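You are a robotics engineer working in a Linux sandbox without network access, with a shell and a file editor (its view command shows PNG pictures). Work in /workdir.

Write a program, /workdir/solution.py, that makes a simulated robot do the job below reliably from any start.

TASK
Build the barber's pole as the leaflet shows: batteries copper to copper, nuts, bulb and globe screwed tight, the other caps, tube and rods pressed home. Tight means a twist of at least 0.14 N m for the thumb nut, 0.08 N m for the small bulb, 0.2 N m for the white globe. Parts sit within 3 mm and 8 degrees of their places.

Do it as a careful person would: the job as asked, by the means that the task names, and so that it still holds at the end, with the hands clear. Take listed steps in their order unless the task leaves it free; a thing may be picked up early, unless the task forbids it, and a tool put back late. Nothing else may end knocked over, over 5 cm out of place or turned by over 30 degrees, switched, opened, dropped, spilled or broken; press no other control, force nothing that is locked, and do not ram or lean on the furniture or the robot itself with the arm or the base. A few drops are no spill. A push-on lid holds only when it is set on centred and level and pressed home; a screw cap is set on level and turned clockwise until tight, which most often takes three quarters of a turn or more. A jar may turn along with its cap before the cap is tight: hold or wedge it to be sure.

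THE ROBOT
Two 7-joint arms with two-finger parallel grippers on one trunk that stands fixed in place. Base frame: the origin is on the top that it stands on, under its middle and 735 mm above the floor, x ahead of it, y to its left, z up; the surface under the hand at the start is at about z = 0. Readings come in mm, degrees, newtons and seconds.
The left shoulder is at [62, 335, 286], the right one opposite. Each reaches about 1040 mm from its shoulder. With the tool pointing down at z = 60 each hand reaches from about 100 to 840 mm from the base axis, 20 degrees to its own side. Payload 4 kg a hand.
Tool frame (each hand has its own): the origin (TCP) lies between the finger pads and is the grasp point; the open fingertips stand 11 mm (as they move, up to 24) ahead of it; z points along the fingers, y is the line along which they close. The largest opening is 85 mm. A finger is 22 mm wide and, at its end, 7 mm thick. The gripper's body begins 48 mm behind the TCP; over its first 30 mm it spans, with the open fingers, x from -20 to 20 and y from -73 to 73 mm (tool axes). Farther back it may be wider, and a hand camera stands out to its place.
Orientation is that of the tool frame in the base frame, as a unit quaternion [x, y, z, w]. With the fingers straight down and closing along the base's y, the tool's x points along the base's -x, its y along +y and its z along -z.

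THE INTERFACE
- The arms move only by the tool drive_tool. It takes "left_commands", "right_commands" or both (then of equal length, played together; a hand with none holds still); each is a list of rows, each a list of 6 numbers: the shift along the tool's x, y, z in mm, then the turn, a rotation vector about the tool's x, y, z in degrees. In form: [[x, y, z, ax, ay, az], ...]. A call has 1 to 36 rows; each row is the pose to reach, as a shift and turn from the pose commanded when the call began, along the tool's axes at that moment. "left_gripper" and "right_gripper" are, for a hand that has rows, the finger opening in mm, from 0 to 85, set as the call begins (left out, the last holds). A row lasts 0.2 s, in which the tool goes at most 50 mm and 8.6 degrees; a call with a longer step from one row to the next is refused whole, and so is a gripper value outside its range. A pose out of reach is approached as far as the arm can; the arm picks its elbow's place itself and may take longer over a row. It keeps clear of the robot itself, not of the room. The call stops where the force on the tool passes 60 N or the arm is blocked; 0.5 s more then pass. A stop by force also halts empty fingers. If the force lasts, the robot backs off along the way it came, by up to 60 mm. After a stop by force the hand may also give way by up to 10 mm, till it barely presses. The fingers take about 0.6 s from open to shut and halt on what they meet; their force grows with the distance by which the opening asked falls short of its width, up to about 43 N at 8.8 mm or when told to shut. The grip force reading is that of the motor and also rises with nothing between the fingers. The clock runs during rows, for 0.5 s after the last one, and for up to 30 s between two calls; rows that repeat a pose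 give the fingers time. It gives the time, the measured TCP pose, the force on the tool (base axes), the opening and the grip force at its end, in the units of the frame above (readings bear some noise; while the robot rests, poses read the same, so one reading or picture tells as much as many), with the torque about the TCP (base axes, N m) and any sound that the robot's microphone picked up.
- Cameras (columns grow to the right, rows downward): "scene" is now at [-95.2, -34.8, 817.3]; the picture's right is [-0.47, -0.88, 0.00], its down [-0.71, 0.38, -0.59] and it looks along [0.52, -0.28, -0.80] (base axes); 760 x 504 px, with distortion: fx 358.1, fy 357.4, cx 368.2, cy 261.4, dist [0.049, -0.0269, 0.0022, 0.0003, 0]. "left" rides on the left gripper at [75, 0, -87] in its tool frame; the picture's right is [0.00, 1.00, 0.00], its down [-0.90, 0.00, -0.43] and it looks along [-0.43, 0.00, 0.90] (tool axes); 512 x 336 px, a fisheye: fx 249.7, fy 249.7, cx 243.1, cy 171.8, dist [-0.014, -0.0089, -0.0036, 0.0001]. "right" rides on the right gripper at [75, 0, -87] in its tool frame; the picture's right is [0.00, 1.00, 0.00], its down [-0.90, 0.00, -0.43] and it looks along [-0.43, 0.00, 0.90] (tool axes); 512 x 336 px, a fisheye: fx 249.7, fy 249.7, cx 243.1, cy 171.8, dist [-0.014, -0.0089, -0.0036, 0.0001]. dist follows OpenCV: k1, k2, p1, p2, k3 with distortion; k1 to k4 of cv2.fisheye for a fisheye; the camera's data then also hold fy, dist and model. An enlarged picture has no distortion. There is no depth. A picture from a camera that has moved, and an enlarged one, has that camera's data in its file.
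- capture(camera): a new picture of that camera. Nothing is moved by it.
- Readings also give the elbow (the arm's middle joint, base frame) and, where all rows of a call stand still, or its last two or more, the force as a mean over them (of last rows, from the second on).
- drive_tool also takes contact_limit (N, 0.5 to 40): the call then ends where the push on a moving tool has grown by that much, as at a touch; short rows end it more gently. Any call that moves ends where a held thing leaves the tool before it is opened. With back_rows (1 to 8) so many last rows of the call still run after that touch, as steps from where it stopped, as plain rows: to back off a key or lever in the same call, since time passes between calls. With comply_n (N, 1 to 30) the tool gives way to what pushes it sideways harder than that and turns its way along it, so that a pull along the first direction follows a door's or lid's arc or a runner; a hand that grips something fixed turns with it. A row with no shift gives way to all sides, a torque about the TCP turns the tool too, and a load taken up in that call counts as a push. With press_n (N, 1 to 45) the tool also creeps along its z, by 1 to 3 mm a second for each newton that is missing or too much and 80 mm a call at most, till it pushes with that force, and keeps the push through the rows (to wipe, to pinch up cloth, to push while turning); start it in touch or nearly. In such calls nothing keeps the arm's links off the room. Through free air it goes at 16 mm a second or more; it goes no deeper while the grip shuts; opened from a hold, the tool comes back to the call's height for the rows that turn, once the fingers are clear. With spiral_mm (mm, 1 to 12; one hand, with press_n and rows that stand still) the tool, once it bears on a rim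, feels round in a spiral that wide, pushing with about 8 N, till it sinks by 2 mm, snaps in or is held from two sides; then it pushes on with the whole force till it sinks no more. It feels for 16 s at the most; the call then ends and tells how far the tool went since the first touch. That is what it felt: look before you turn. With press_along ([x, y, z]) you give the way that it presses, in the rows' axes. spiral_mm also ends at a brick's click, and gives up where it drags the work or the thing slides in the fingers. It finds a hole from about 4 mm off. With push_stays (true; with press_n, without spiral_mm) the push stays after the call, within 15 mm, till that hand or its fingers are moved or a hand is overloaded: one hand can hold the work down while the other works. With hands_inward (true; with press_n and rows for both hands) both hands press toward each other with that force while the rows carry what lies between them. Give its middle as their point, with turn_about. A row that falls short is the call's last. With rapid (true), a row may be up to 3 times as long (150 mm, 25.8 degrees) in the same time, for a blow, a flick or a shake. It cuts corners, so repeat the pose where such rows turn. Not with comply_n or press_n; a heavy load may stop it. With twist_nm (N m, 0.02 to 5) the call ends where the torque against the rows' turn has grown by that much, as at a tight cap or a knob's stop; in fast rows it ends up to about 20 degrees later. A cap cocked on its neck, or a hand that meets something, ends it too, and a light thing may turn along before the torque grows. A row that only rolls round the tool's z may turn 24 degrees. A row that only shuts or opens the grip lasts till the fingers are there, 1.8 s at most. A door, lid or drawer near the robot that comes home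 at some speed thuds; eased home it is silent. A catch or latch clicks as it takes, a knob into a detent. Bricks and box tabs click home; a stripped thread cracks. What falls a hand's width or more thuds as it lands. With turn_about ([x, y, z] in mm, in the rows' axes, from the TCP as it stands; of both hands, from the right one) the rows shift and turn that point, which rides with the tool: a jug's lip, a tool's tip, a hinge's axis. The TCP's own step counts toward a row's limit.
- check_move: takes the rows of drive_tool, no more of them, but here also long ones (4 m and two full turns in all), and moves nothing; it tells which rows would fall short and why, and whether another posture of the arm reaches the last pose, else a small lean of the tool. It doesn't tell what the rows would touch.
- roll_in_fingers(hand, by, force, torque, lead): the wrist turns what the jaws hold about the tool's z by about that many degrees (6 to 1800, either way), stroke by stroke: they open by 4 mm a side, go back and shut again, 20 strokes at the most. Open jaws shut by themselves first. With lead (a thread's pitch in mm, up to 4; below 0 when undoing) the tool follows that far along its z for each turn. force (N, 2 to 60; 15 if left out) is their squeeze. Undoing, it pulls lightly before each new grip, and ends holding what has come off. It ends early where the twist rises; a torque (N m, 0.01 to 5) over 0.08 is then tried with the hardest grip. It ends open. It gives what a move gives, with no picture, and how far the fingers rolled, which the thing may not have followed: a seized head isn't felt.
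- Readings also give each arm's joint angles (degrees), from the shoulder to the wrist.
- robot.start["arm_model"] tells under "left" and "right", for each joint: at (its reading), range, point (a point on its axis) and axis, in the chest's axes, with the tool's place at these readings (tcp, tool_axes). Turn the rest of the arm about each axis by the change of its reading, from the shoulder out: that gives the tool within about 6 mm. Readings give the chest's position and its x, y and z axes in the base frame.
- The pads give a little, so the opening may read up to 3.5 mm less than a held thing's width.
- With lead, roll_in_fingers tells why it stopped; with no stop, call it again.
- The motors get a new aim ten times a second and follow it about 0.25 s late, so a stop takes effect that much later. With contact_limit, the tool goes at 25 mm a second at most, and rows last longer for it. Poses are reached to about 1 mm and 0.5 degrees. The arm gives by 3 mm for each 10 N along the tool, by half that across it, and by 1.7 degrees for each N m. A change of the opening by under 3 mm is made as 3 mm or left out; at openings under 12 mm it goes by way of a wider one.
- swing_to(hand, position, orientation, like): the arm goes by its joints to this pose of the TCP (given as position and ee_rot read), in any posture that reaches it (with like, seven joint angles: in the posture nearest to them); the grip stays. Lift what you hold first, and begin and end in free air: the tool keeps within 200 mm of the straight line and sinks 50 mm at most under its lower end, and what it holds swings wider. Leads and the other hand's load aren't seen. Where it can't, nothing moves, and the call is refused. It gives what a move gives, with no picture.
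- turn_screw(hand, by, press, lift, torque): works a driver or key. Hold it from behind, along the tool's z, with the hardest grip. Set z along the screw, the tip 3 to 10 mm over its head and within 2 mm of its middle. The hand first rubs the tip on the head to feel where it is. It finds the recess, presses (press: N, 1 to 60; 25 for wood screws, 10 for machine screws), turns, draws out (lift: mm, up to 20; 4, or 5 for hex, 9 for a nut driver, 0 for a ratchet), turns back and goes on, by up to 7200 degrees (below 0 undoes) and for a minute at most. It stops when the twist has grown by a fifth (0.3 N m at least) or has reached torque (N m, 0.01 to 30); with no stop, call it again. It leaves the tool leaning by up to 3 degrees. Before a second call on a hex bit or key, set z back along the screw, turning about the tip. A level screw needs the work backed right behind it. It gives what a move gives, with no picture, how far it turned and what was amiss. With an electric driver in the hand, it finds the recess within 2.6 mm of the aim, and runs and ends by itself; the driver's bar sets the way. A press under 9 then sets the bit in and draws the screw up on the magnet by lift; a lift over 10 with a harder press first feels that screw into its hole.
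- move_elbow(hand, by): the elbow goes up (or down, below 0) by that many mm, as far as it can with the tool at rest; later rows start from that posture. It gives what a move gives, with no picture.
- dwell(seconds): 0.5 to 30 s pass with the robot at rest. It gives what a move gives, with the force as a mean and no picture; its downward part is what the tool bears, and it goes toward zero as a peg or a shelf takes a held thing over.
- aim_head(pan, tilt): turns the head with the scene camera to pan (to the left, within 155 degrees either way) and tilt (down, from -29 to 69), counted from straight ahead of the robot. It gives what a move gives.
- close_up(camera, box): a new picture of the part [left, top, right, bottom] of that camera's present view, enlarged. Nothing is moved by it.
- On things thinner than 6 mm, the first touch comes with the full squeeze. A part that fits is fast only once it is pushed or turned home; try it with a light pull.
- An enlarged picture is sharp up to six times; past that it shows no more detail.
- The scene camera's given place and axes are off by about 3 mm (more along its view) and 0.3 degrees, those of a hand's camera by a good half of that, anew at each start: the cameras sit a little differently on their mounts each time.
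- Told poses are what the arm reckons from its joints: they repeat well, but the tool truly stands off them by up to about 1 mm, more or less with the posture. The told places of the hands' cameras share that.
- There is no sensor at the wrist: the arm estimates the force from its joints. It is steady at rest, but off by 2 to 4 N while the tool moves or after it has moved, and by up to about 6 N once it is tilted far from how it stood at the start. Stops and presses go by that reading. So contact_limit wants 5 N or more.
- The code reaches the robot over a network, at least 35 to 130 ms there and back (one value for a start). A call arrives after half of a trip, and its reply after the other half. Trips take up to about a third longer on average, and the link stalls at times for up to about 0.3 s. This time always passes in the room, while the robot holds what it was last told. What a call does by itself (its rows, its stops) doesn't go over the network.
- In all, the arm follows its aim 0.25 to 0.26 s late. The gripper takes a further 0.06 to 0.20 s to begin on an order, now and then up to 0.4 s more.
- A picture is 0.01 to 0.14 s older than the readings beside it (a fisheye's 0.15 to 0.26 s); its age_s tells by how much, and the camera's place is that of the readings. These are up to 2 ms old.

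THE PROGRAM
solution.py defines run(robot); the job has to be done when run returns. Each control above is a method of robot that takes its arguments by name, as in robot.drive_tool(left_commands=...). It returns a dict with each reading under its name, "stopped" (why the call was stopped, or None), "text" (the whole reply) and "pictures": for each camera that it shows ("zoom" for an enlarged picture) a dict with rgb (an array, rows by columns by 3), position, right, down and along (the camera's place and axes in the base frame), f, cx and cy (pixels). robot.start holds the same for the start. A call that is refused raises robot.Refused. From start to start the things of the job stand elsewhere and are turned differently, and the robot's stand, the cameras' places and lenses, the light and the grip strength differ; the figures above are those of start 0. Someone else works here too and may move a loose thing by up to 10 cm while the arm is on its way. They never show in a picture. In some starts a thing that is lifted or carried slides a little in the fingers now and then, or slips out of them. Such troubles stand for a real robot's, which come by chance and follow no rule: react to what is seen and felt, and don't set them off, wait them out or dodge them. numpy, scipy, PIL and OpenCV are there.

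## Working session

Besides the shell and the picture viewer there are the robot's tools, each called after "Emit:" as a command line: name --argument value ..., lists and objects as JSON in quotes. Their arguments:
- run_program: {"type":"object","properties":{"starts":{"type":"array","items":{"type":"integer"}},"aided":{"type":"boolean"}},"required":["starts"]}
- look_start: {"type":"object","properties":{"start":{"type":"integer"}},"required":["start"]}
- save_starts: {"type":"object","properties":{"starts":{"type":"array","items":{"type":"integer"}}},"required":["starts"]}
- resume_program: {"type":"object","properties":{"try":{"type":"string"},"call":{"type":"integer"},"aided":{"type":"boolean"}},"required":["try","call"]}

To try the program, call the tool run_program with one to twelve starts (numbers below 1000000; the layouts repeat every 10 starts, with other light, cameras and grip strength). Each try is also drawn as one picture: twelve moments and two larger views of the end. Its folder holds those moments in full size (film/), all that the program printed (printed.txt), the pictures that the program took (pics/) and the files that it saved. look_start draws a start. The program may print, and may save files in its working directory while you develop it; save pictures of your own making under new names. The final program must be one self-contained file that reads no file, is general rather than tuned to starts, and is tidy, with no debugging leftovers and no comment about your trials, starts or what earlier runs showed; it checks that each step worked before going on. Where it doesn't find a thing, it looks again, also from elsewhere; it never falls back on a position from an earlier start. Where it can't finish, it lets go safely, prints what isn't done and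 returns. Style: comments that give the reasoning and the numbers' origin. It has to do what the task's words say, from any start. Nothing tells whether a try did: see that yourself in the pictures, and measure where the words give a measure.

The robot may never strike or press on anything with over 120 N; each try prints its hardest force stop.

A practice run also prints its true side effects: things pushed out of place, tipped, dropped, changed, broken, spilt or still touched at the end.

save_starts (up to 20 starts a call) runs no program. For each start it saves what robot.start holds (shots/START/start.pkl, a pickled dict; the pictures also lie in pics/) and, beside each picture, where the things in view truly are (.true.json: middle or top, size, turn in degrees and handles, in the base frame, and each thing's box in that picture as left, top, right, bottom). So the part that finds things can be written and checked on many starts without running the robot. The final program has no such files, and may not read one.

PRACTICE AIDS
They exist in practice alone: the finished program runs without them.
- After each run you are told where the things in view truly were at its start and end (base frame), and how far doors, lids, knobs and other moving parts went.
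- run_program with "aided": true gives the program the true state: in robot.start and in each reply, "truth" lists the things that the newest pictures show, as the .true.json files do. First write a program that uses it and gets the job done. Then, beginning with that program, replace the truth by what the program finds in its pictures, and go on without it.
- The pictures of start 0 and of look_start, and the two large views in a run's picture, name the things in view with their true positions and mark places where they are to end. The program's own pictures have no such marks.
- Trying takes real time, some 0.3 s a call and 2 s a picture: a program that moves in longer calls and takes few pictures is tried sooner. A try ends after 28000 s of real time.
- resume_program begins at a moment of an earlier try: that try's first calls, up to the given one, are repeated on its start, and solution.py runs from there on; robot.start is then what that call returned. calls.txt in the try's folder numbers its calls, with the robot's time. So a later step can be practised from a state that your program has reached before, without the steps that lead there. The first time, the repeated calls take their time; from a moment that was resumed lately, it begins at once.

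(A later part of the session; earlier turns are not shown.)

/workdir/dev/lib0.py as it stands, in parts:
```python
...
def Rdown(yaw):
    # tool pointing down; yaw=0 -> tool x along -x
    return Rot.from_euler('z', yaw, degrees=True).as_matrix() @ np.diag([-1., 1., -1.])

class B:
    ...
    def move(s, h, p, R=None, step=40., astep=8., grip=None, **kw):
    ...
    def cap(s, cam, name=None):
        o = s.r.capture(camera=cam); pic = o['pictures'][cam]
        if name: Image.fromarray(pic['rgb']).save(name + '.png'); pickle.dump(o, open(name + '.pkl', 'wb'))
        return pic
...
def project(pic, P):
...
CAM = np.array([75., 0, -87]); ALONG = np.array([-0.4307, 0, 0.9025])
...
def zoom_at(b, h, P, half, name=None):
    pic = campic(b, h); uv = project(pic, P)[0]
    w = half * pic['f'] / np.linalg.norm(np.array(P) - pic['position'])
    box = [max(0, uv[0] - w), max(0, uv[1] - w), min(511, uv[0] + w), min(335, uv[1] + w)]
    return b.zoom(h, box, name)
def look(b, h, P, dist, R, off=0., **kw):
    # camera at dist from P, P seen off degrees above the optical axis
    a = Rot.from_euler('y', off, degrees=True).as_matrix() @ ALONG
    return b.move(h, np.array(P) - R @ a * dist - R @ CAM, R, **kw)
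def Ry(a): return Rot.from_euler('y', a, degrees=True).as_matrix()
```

View /workdir/pics/leaf.png

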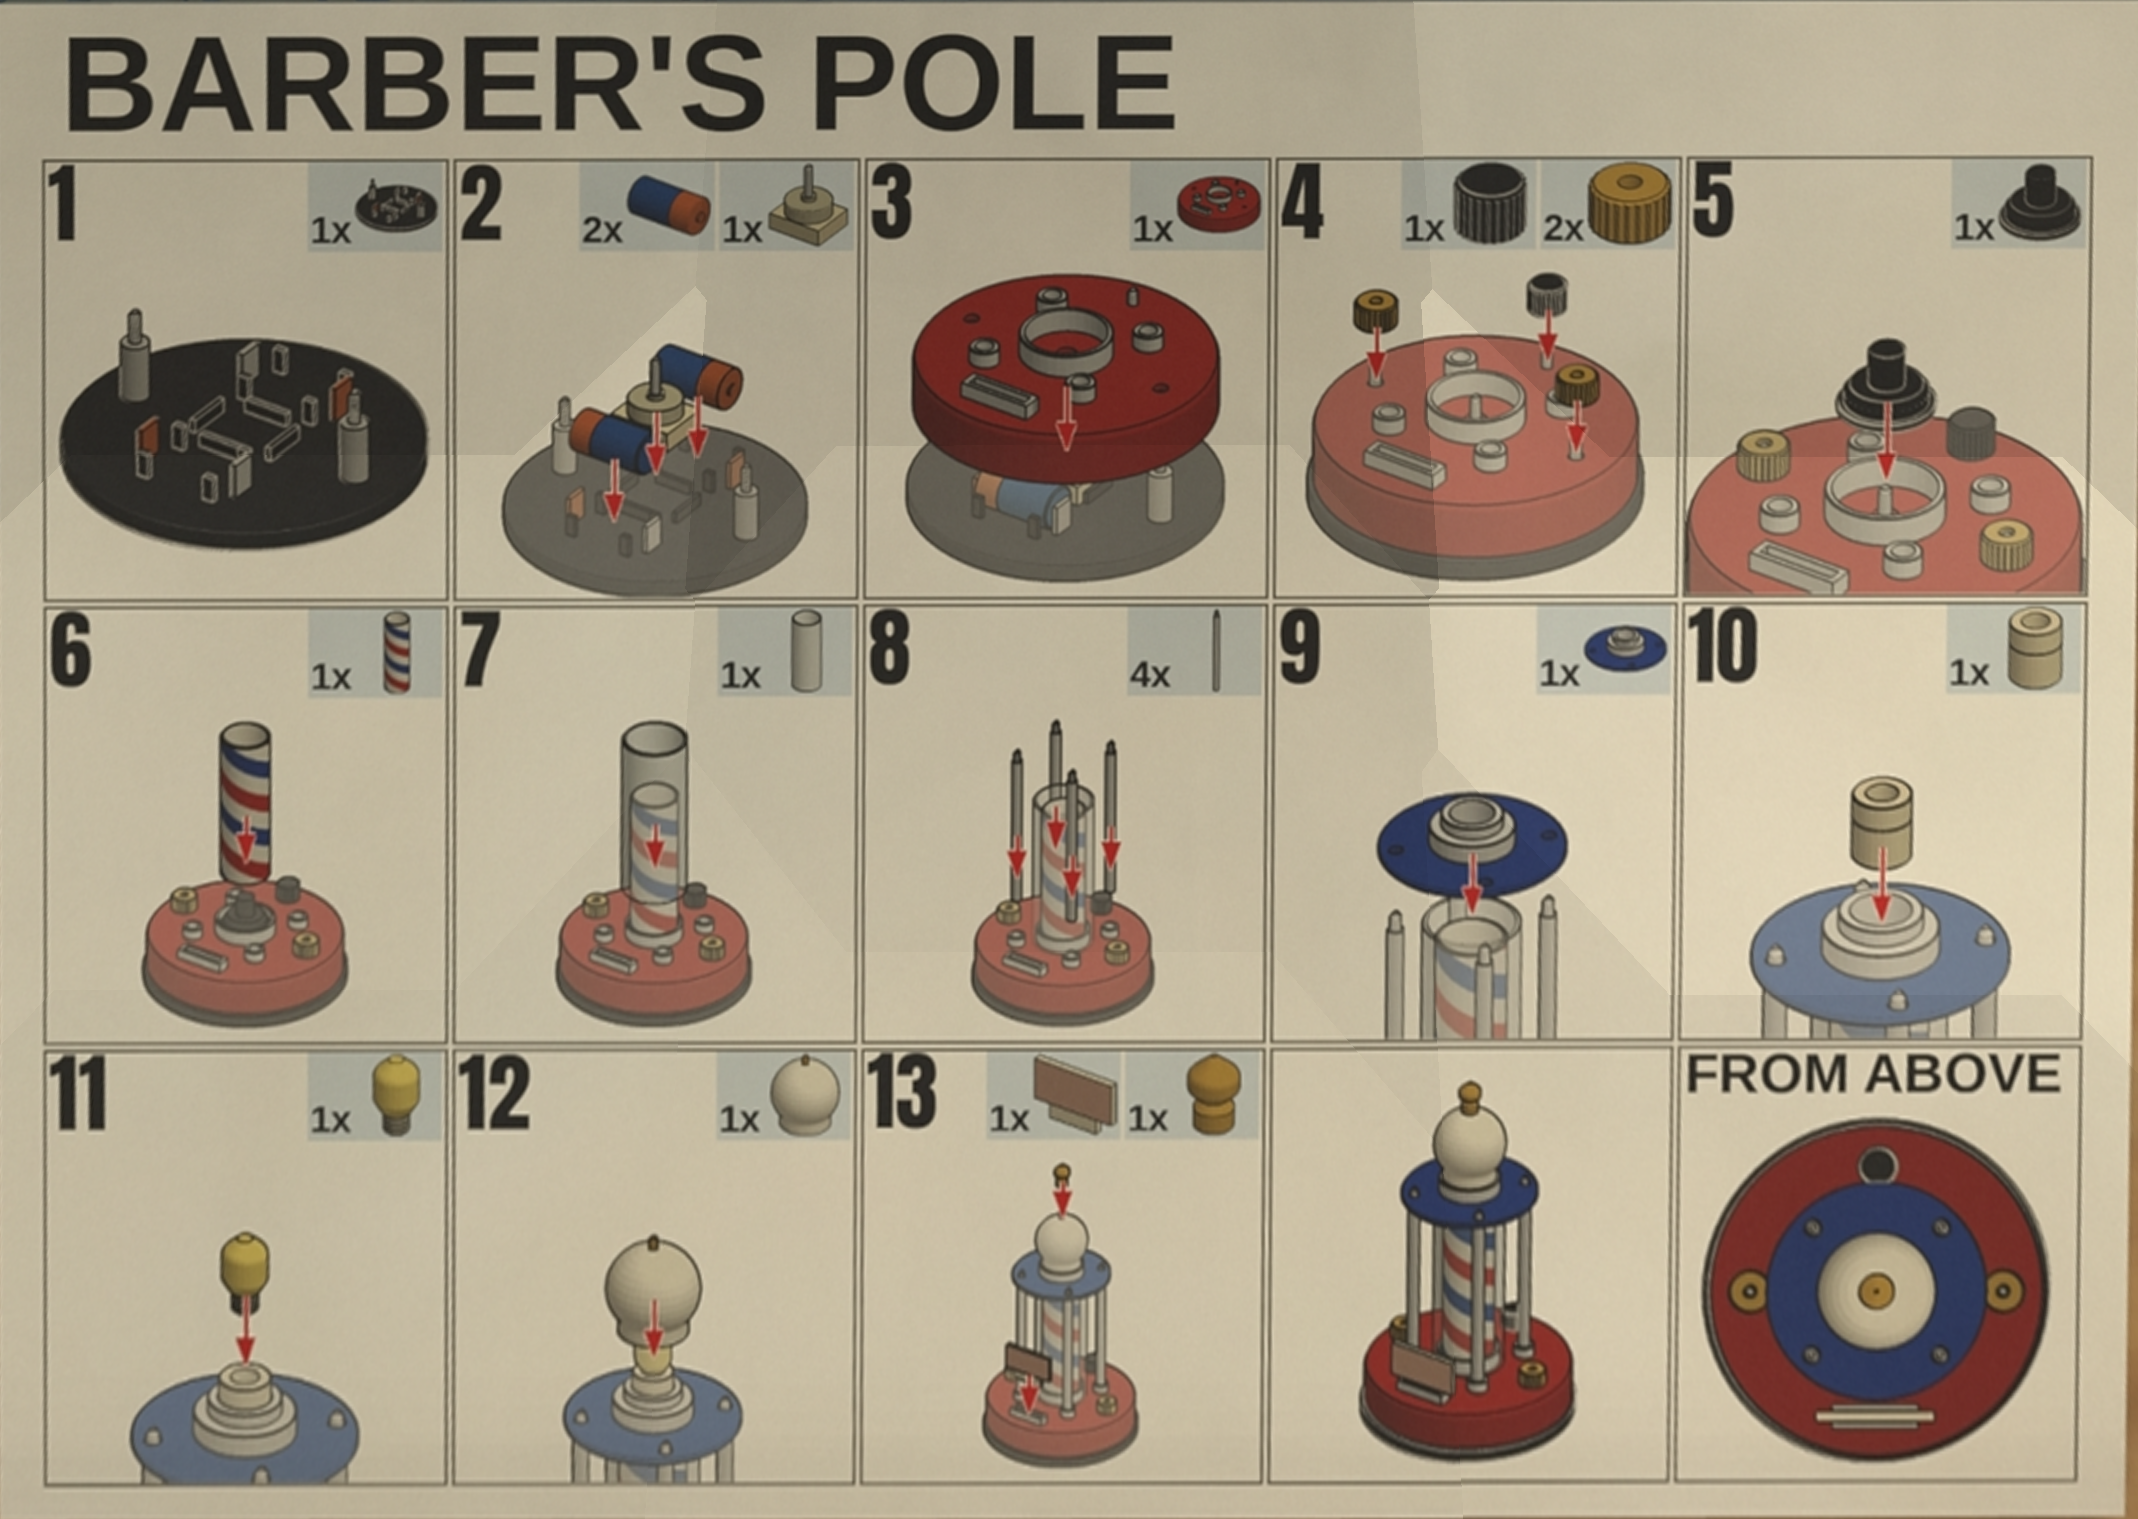

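```bash
cd /workdir; cat >> dev/lib0.py <<'E'
def rays(pic, uv):
    uv = np.atleast_2d(np.array(uv, float))
    x = (uv[:, 0] - pic['cx']) / pic['f']; y = (uv[:, 1] - pic['cy']) / pic.get('fy', pic['f']); z = np.ones_like(x)
    if pic.get('model') == 'fisheye':
        td = np.hypot(x, y); th = td.copy(); k = pic['dist']
        for _ in range(8): th = td / (1 + k[0] * th**2 + k[1] * th**4 + k[2] * th**6 + k[3] * th**8)
        s = np.sin(th) / np.maximum(td, 1e-9); x, y, z = x * s, y * s, np.cos(th)
    elif pic.get('model') == 'radial':
        p = cv2.undistortPoints(np.c_[x, y].reshape(-1, 1, 2), np.eye(3), np.array(pic['dist'], float)).reshape(-1, 2); x, y = p[:, 0], p[:, 1]
    d = np.outer(x, pic['right']) + np.outer(y, pic['down']) + np.outer(z, pic['along'])
    return d / np.linalg.norm(d, axis=1, keepdims=True)
def onz(pic, uv, z):
    d = rays(pic, uv); return pic['position'] + d * ((z - pic['position'][2]) / d[:, 2])[:, None]
E
python3 - <<'E'
import sys; sys.path.insert(0,'dev')
from lib0 import *
p=pickle.load(open('shots/0/start.pkl','rb'))['pictures']['scene']
for n,uv,z in [('blue',(289,311),5),('socket',(278,261),15),('bulb',(238,310),25),('finial',(227,354),12),('globe',(253,357),30)]:
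    print(n,onz(p,uv,z))
E
```

```text
blue [[390.0180672  -65.44201708   5.        ]]
socket [[546.58409679 -93.88460534  15.        ]]
bulb [[440.80118986  45.19437295  25.        ]]
finial [[347.78610602 100.87691964  12.        ]]
globe [[302.82011483  48.38086803  30.        ]]
```

```bash
cd /workdir; cat dev/lib0.py > solution.py; cat >> solution.py <<'E'
T = dict(foot=([446,-245,20],100), motor=([654,-217,24],35), bat=([667,-553,19],65), cover=([573,-418,30],100), drum=([285,-300,70],90),
  sign=([224,88,25],50), nut1=([642,-294,7],22), cap=([288,153,8],22), disc=([753,-405,15],35), tube=([218,-218,80],100), rods=([170,-8,90],120),
  blue=([390,-65,10],70), socket=([546,-94,15],28), bulb=([441,45,25],35), finial=([348,101,12],25), globe=([303,48,30],45))
def run(robot):
    b = B(robot)
    o = b.move('left', [450, 350, 400], Rdown(120))
    b.move('right', [500, -430, 330], Rdown(130))
    for n in ['bat', 'disc', 'cover', 'nut1', 'motor', 'foot', 'socket']:
        P, half = T[n]; P = np.array(P, float)
        o = look(b, 'right', P, 290 if half > 80 else 210, Rdown(130), 25.5)
        zoom_at(b, 'right', P, half, n + '_top')
    b.move('right', [400, -250, 330])
    for n in ['drum', 'tube']:
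        P, half = T[n]; P = np.array(P, float)
        o = look(b, 'right', P, 300, Rdown(130), 25.5)
        zoom_at(b, 'right', P, 45, n + '_top')
    b.move('right', [500, -500, 400])
    b.move('left', [450, 150, 330], Rdown(220))
    for n in ['blue', 'bulb', 'finial', 'globe', 'cap', 'sign']:
        P, half = T[n]; P = np.array(P, float)
        o = look(b, 'left', P, 290 if n in ('sign','globe','cap','blue') else 230, Rdown(220), 25.5)
        print(n, o['left_joint angles'], o['left_position'])
        zoom_at(b, 'left', P, half, n + '_top')
    b.move('left', [450, 150, 350])
    o = look(b, 'left', T['rods'][0], 340, Rdown(220), 0); zoom_at(b, 'left', T['rods'][0], 130, 'rods_obl'); print(o['text'])
    # side views from beyond the table's edge
    b.move('left', [560, 300, 300])
    R = Rdown(222) @ Ry(-35)
    for cam, names in [([500, 320, 70], ['sign', 'cap', 'finial', 'globe', 'rods']), ([640, 180, 70], ['bulb', 'blue', 'tube', 'socket']), ([760, 20, 70], ['socket', 'foot', 'drum','motor'])]:
        o = b.move('left', np.array(cam) - R @ CAM, R); print(o['text'])
        for n in names:
            try: zoom_at(b, 'left', T[n][0], max(T[n][1], 30), n + '_side' + str(cam[0]))
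            except Exception as e: print(n, e)
        b.cap('left', 'side%d' % cam[0])
E
```

```text
(no output)
```

Emit:
run_program --starts '[0]'

```text
start 0: the program ran to its end; ended at 67 s after 58 calls; force stops 0; side effects: none; picture: runs/004_start0/film.png
truly, at the start (base frame, mm): iron pole foot middle [446.0, -245.0, 30.0], turned 137.0 degrees; gear motor middle [654.0, -217.0, 24.0], turned 118.0 degrees; round battery middle [654.0, -576.0, 19.0], turned 149.0 degrees; round battery middle [681.0, -531.0, 19.0], turned 149.0 degrees; red pole cover middle [573.0, -418.0, 23.0], turned 144.0 degrees; striped drum middle [285.0, -300.0, 70.0], turned 158.0 degrees; open sign middle [224.0, 88.0, 25.0], turned 123.0 degrees; thumb nut middle [642.0, -294.0, 7.0], turned 116.0 degrees; thumb nut middle [694.0, -329.0, 7.0], turned 99.0 degrees; ribbed switch cap middle [288.0, 153.0, 8.0], turned 136.0 degrees; drive disc middle [753.0, -405.0, 15.0], turned 135.0 degrees; clear tube middle [218.0, -218.0, 80.0], turned 130.0 degrees; guard rod middle [196.0, -62.0, 92.0], turned 116.0 degrees; guard rod middle [178.0, -26.0, 92.0], turned 116.0 degrees; guard rod middle [161.0, 10.0, 92.0], turned 116.0 degrees; guard rod middle [144.0, 46.0, 92.0], turned 116.0 degrees
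truly, at the end (base frame, mm): iron pole foot middle [446.0, -245.0, 30.0], turned 137.0 degrees; gear motor middle [654.0, -217.0, 24.0], turned 118.0 degrees; round battery middle [654.0, -576.0, 19.0], turned 149.0 degrees; round battery middle [681.0, -531.0, 19.0], turned 149.0 degrees; red pole cover middle [573.0, -418.0, 23.0], turned 144.0 degrees; striped drum middle [285.0, -300.0, 70.0], turned 158.0 degrees; open sign middle [224.0, 88.0, 25.0], turned 123.0 degrees; thumb nut middle [642.0, -294.0, 7.0], turned 116.0 degrees; thumb nut middle [694.0, -329.0, 7.0], turned 99.0 degrees; ribbed switch cap middle [288.0, 153.0, 8.0], turned 136.0 degrees; drive disc middle [753.0, -405.0, 15.0], turned 135.0 degrees; clear tube middle [218.0, -218.0, 80.0], turned 130.0 degrees; guard rod middle [196.0, -62.0, 92.0], turned 116.0 degrees; guard rod middle [178.0, -26.0, 92.0], turned 116.0 degrees; guard rod middle [161.0, 10.0, 92.0], turned 116.0 degrees; guard rod middle [144.0, 46.0, 92.0], turned 116.0 degrees
: [0.889, 0.342, -0.283, 0.11]
left_contact_force: [1.8, -2.2, 2.5]
left_ft_torque: [0.29, -0.03, -0.09]
left_grip_width: 85.0
left_gripper_force: 0.1
left_joint angles: [-5.1, 49.6, -1.3, 97.8, -22.5, 63.4, -22.4]
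left_elbow: [377.9, 364.0, 559.1]
right_position: [499.5, -499.3, 400.5]
right_ee_rot: [0.906, -0.423, -0.002, 0.0]
right_contact_force: [0.7, -0.2, 1.7]
right_ft_torque: [0.09, 0.15, 0.06]
right_grip_width: 85.0
right_gripper_force: 0.1
right_joint angles: [9.6, 28.0, 57.8, 62.8, -23.8, 100.8, -9.7]
right_elbow: [261.0, -303.9, 655.2]
left joints allow a turn about the tool's z of: [280.0, -190.0]
chest position: [0.2, -0.1, 285.8]
chest axes: [[1.0, 0.0, 0.0], [0.0, 1.0, 0.0], [0.0, 0.0, 1.0]]
head pan, tilt: [-28.2, 53.6]
clock: 62.6
left_position: [556.8, 105.9, 42.0]
left_ee_rot: [0.89, 0.343, -0.281, 0.109]
left_contact_force: [3.8, -2.3, 0.7]
left_ft_torque: [0.14, 0.47, -0.21]
left_grip_width: 85.0
left_gripper_force: 0.1
left_joint angles: [8.5, 63.9, -2.1, 60.3, -25.4, 80.2, -41.9]
left_elbow: [433.9, 280.0, 471.0]
right_position: [499.6, -499.2, 400.5]
right_ee_rot: [0.906, -0.423, -0.002, 0.0]
right_contact_force: [0.7, -0.4, -0.2]
right_ft_torque: [0.14, 0.13, 0.16]
right_grip_width: 85.0
right_gripper_force: 0.0
right_joint angles: [9.6, 28.0, 57.8, 62.7, -23.8, 100.8, -9.7]
right_elbow: [261.0, -303.9, 655.2]
left joints allow a turn about the tool's z of: [260.0, -150.0]
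chest position: [0.2, -0.1, 285.8]
chest axes: [[1.0, 0.0, 0.0], [0.0, 1.0, 0.0], [0.0, 0.0, 1.0]]
head pan, tilt: [-28.2, 53.6]
clock: 65.9
left_position: [633.8, 1.7, 41.5]
left_ee_rot: [0.89, 0.343, -0.279, 0.108]
left_contact_force: [2.0, -2.1, 1.5]
left_ft_torque: [0.17, 0.15, -0.09]
left_grip_width: 85.0
left_gripper_force: 0.1
left_joint angles: [16.4, 88.4, -2.1, 2.1, -28.5, 106.7, -63.2]
left_elbow: [465.1, 216.0, 298.0]
left hand out of reach, approached as far as the arm can: row 4 (row 4: joint 4 at its end (1 is at the shoulder); short by 31.0 mm and 0.0 degrees)
right_position: [499.5, -499.3, 400.4]
right_ee_rot: [0.906, -0.423, -0.002, 0.0]
right_contact_force: [0.6, -0.2, 1.0]
right_ft_torque: [0.08, 0.13, 0.1]
right_grip_width: 85.0
right_gripper_force: 0.0
right_joint angles: [9.6, 28.0, 57.8, 62.7, -23.8, 100.8, -9.7]
right_elbow: [261.0, -303.9, 655.2]
left joints allow a turn about the tool's z of: [230.0, -110.0]
chest position: [0.2, -0.1, 285.8]
chest axes: [[1.0, 0.0, 0.0], [0.0, 1.0, 0.0], [0.0, 0.0, 1.0]]
head pan, tilt: [-28.2, 53.6]
```

```bash
cd /workdir; cat > dev/mont.py <<'E'
import sys
from PIL import Image, ImageDraw
out=sys.argv[1]; cols=int(sys.argv[2]); fs=sys.argv[3:]
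S=512
if fs[0].isdigit(): S=int(fs[0]); fs=fs[1:]
ims=[Image.open(f).convert('RGB') for f in fs]
ims=[im.resize((int(im.width*S/max(im.size)),int(im.height*S/max(im.size))),Image.LANCZOS) if max(im.size)!=S else im for im in ims]
w=max(i.width for i in ims); h=max(i.height for i in ims)
W=Image.new('RGB',(cols*w,((len(fs)+cols-1)//cols)*h))
for i,(f,im) in enumerate(zip(fs,ims)):
    ImageDraw.Draw(im).text((3,3),f.split('/')[-1],fill=(255,255,0)); W.paste(im,((i%cols)*w,(i//cols)*h))
W.save(out)
E
cd runs/004_start0; ls *.png; python3 ../../dev/mont.py ../../pics/a.png 3 bat_top.png disc_top.png cover_top.png nut1_top.png motor_top.png foot_top.png socket_top.png drum_top.png tube_top.png;  python3 ../../dev/mont.py ../../pics/b.png 3 blue_top.png bulb_top.png finial_top.png globe_top.png cap_top.png sign_top.png rods_obl.png side500.png side640.png; python3 ../../dev/mont.py ../../pics/c.png 4 *_side*.png
```

```text
bat_top.png
blue_side640.png
blue_top.png
bulb_side640.png
bulb_top.png
cap_side500.png
cap_top.png
cover_top.png
disc_top.png
drum_side760.png
drum_top.png
film.png
finial_side500.png
finial_top.png
foot_side760.png
foot_top.png
globe_side500.png
globe_top.png
motor_side760.png
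motor_top.png
nut1_top.png
rods_obl.png
rods_side500.png
side500.png
side640.png
side760.png
sign_side500.png
sign_top.png
socket_side640.png
socket_side760.png
socket_top.png
tube_side640.png
tube_top.png
```

View /workdir/pics/a.png

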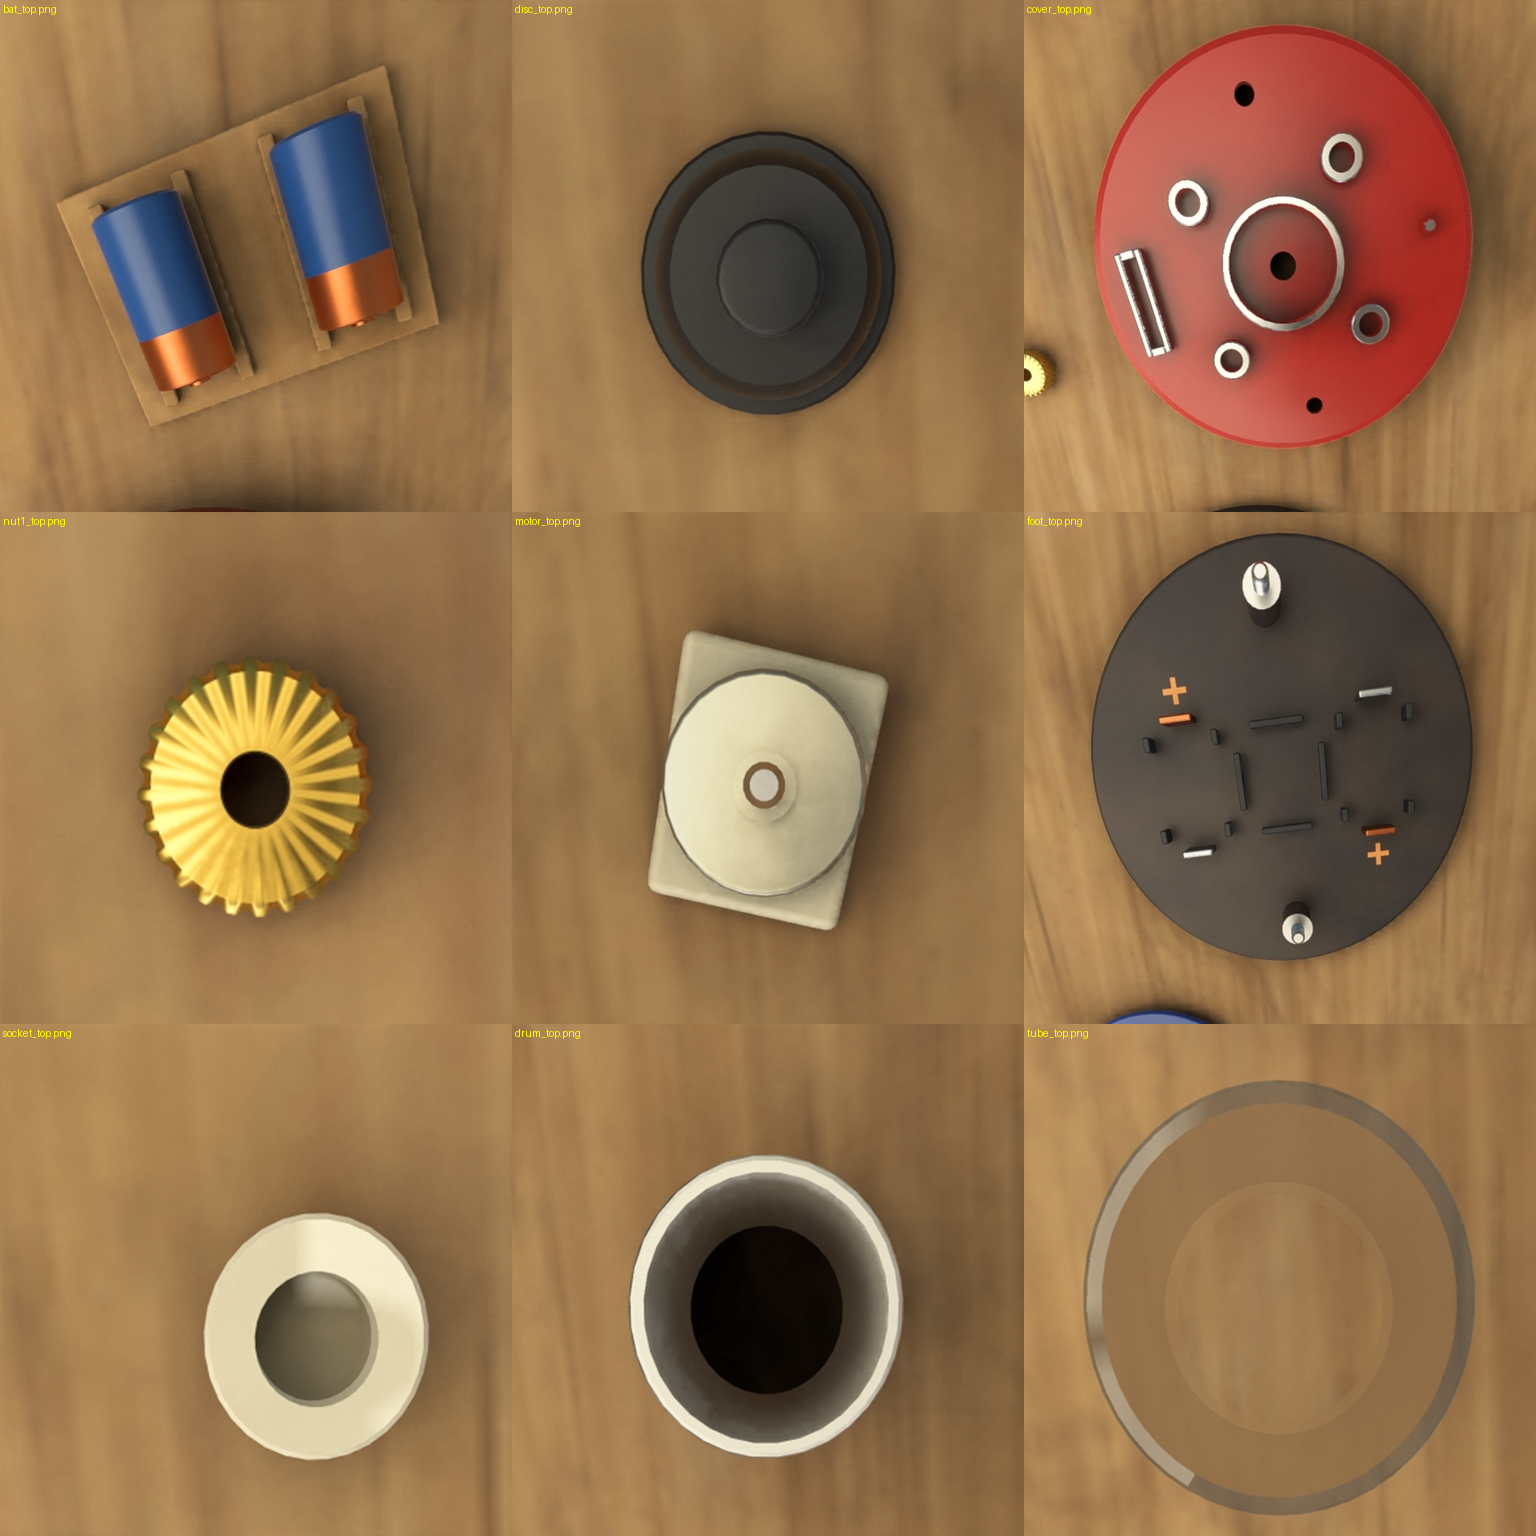

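View /workdir/pics/b.png

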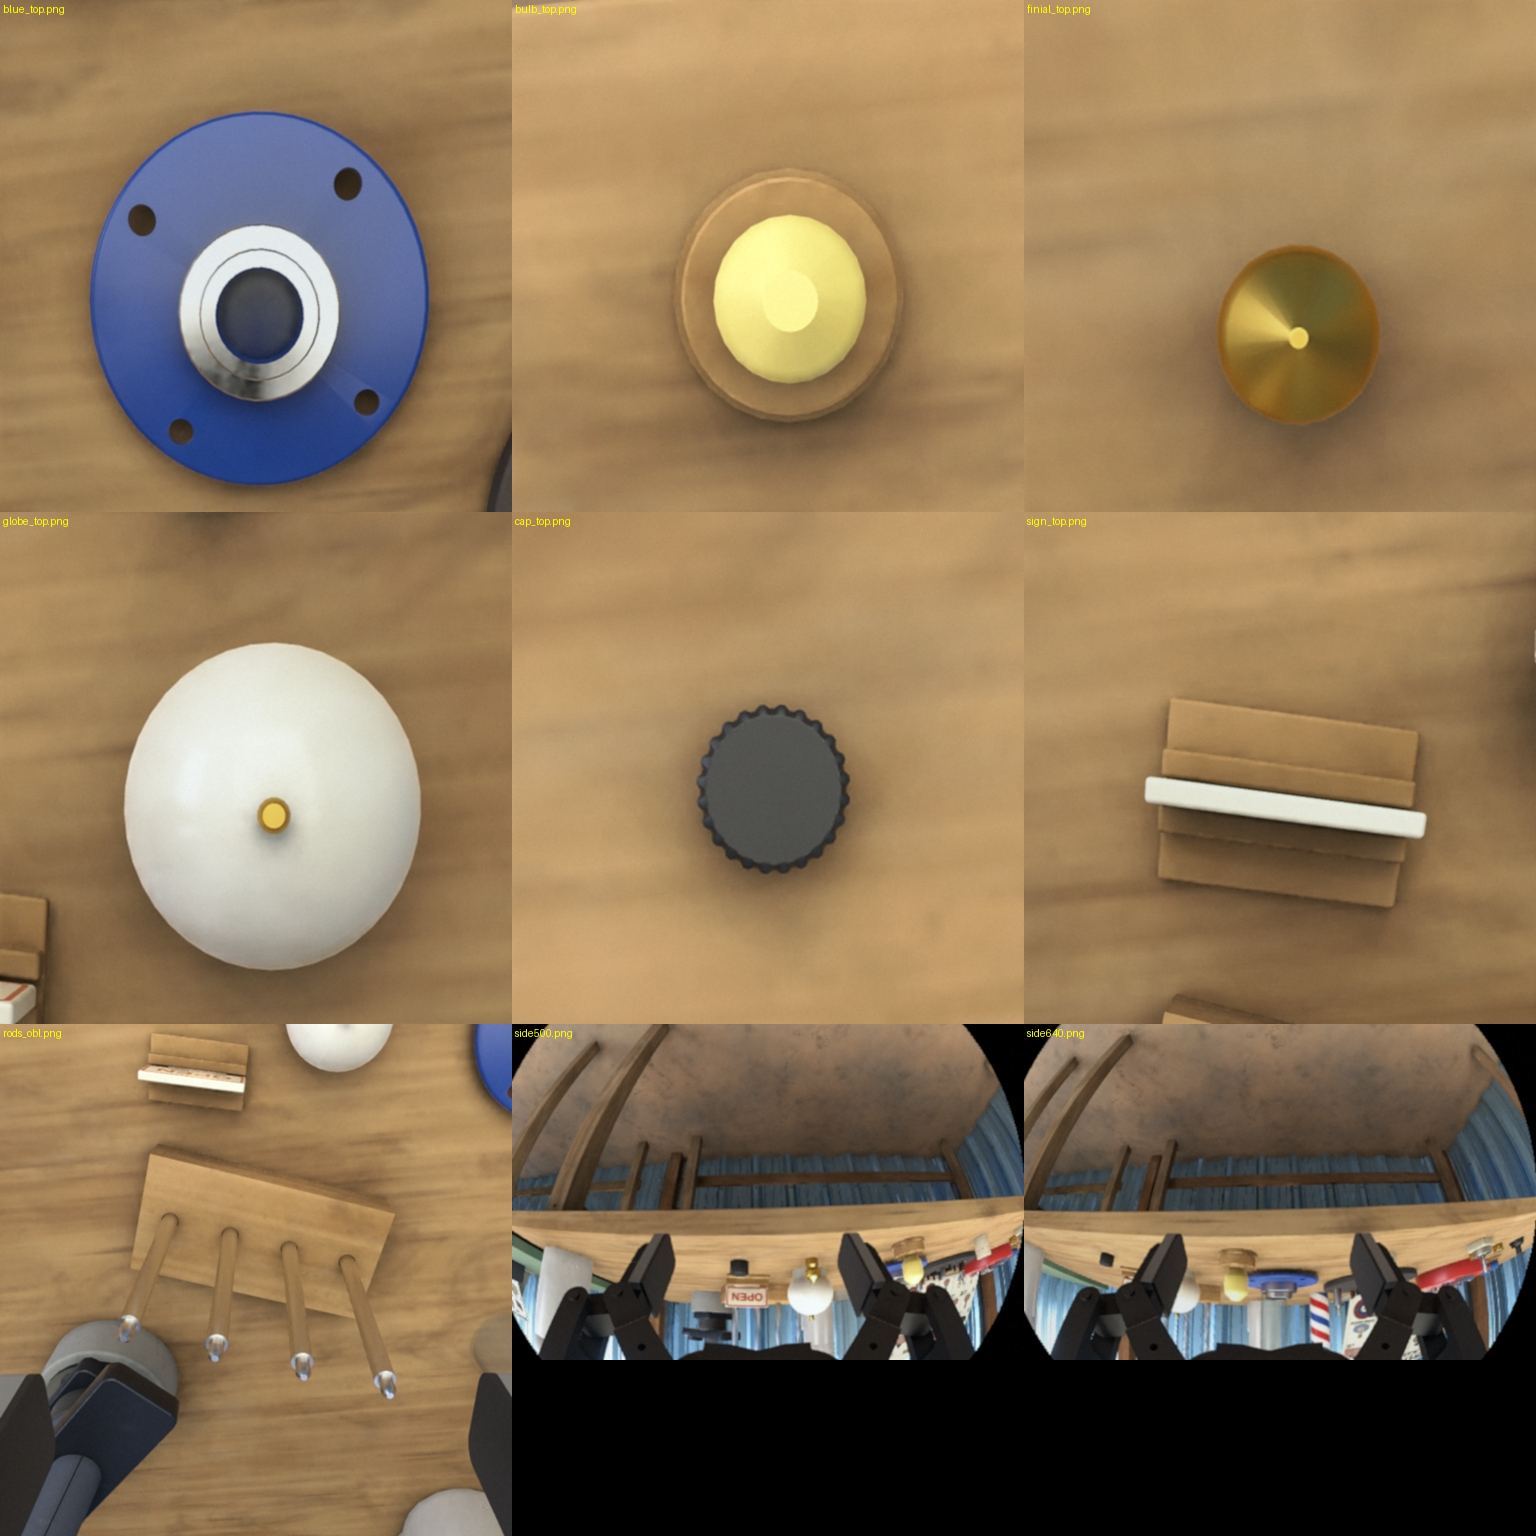

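View /workdir/pics/c.png

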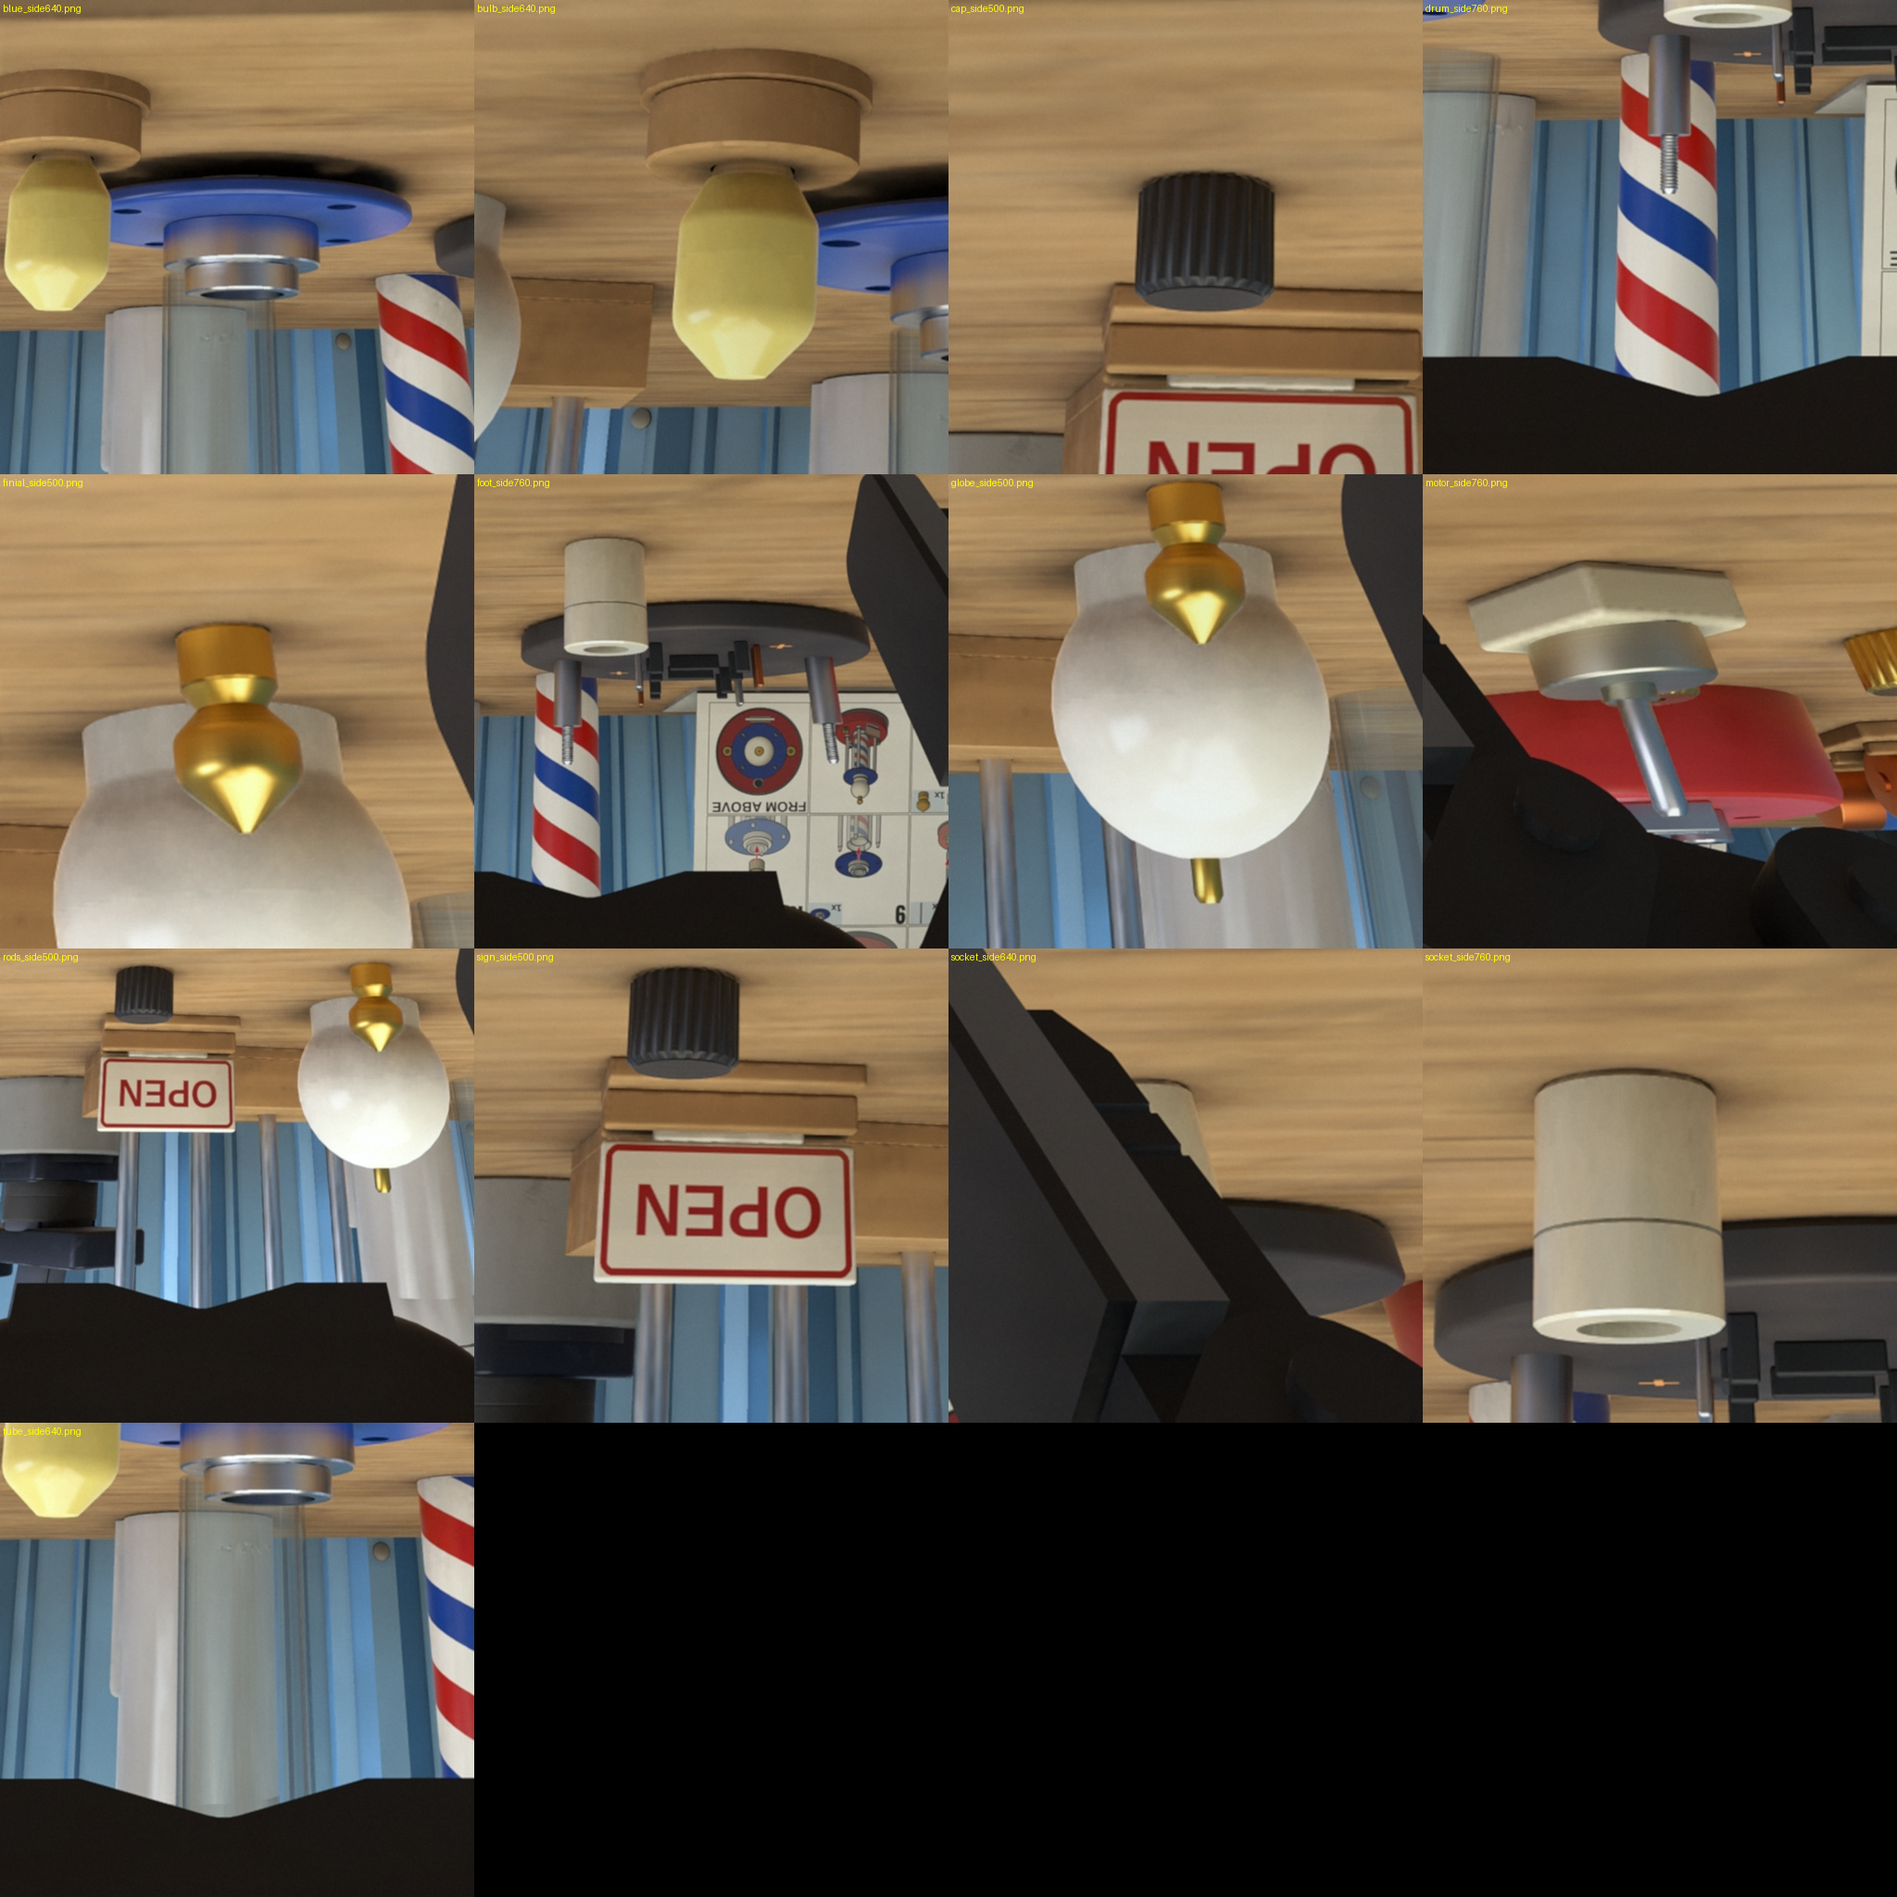

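```bash
cd /workdir; cat > dev/meas.py <<'E'
import sys; sys.path.insert(0,'/workdir/dev')
from lib0 import *
def load(f):
    o=pickle.load(open(f,'rb'))['pictures']; return list(o.values())[0]
def loadpng(f):
    p=json.load(open(f[:-4]+'.json')); p={k:(np.array(v) if isinstance(v,list) else v) for k,v in p.items()}; p['rgb']=np.array(Image.open(f).convert('RGB')); return p
def plane(pic,C,u,v,ru,rv,S,step=5,label=''):
    a=np.arange(ru[0],ru[1],1/S); bb=np.arange(rv[1],rv[0],-1/S)
    A,Bv=np.meshgrid(a,bb)
    P=np.array(C,float)+A.reshape(-1,1)*np.array(u)+Bv.reshape(-1,1)*np.array(v)
    uv=project(pic,P).astype(np.float32).reshape(A.shape+(2,))
    im=cv2.remap(pic['rgb'],uv[...,0],uv[...,1],cv2.INTER_CUBIC)
    g=im.copy()
    for x in np.arange(np.ceil(ru[0]/step)*step,ru[1],step):
        X=int(round((x-ru[0])*S)); cv2.line(g,(X,0),(X,im.shape[0]),(0,255,255),1)
    for y in np.arange(np.ceil(rv[0]/step)*step,rv[1],step):
        Y=int(round((rv[1]-y)*S)); cv2.line(g,(0,Y),(im.shape[1],Y),(0,255,255),1)
    im=cv2.addWeighted(im,.72,g,.28,0)
    for x in np.arange(np.ceil(ru[0]/step/2)*step*2,ru[1],step*2):
        cv2.putText(im,'%d'%x,(int((x-ru[0])*S)-8,im.shape[0]-4),0,.4,(255,255,255),1)
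    for y in np.arange(np.ceil(rv[0]/step/2)*step*2,rv[1],step*2):
        cv2.putText(im,'%d'%y,(2,int((rv[1]-y)*S)+4),0,.4,(255,255,255),1)
    cv2.putText(im,label,(30,14),0,.5,(255,255,0),1)
    return im
def side(pic,C,w,rz,S,label='',step=5):
    d=np.array([C[0],C[1],0.])-pic['position']; d[2]=0; d/=np.linalg.norm(d)
    return plane(pic,[C[0],C[1],0],[d[1],-d[0],0],[0,0,1],(-w,w),rz,S,step,label)
def top(pic,C,yaw,w,S,label='',step=5):
    c,s=np.cos(np.radians(yaw)),np.sin(np.radians(yaw))
    return plane(pic,C,[c,s,0],[-s,c,0],(-w,w),(-w,w),S,step,label)
def tile(ims,cols,out):
    rows=[ims[i:i+cols] for i in range(0,len(ims),cols)]
    R=[]
    for r in rows:
        h=max(i.shape[0] for i in r); R.append(np.hstack([np.pad(i,((0,h-i.shape[0]),(0,2),(0,0))) for i in r]))
    w=max(r.shape[1] for r in R)
    Image.fromarray(np.vstack([np.pad(r,((0,2),(0,w-r.shape[1]),(0,0))) for r in R])).save(out)
def tri(obs):
    A=np.zeros((3,3)); b=np.zeros(3)
    for pic,uv in obs:
        d=rays(pic,uv)[0]; M=np.eye(3)-np.outer(d,d); A+=M; b+=M@pic['position']
    return np.linalg.solve(A,b)
E
python3 - <<'E'
import sys; sys.path.insert(0,'dev')
from meas import *
L=lambda n: load('runs/004_start0/'+n+'.pkl')
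pos={}
for n,uv,z in [('blue',(259,313),30),('bulb',(278,301),48),('finial',(275,338),30),('globe',(274,303),70),('socket',(316,312),34),('cap',(261,277),16),('motor',(252,273),48)]:
    pos[n]=onz(L(n+'_top'),uv,z)[0]; print(n,pos[n])
ims=[side(L('blue_side640'),pos['blue'],60,(-5,55),8,'blue'),side(L('bulb_side640'),pos['bulb'],25,(-5,55),8,'bulb'),side(L('finial_side500'),pos['finial'],15,(-5,40),10,'finial'),
side(L('globe_side500'),pos['globe'],35,(-5,80),8,'globe'),side(L('socket_side760'),pos['socket'],18,(-5,45),10,'socket'),side(L('motor_side760'),pos['motor'],30,(-5,55),10,'motor')]
tile(ims,3,'pics/a.png')
ims=[top(L('foot_top'),[446,-245,20],137,92,5.2,'foot z20',10),top(L('cover_top'),[573,-418,37],144,92,5.2,'cover z37',10)]
tile(ims,2,'pics/b.png')
E
```

```text
blue [387.53054334 -67.94022069  30.        ]
bulb [440.79224923  41.6763563   48.        ]
finial [344.53351638  96.62041627  30.        ]
globe [302.56199925  43.68676651  70.        ]
socket [539.97667324 -95.37575376  34.        ]
cap [287.91690897 152.63308773  16.        ]
motor [ 656.97333348 -217.32814141   48.        ]
```

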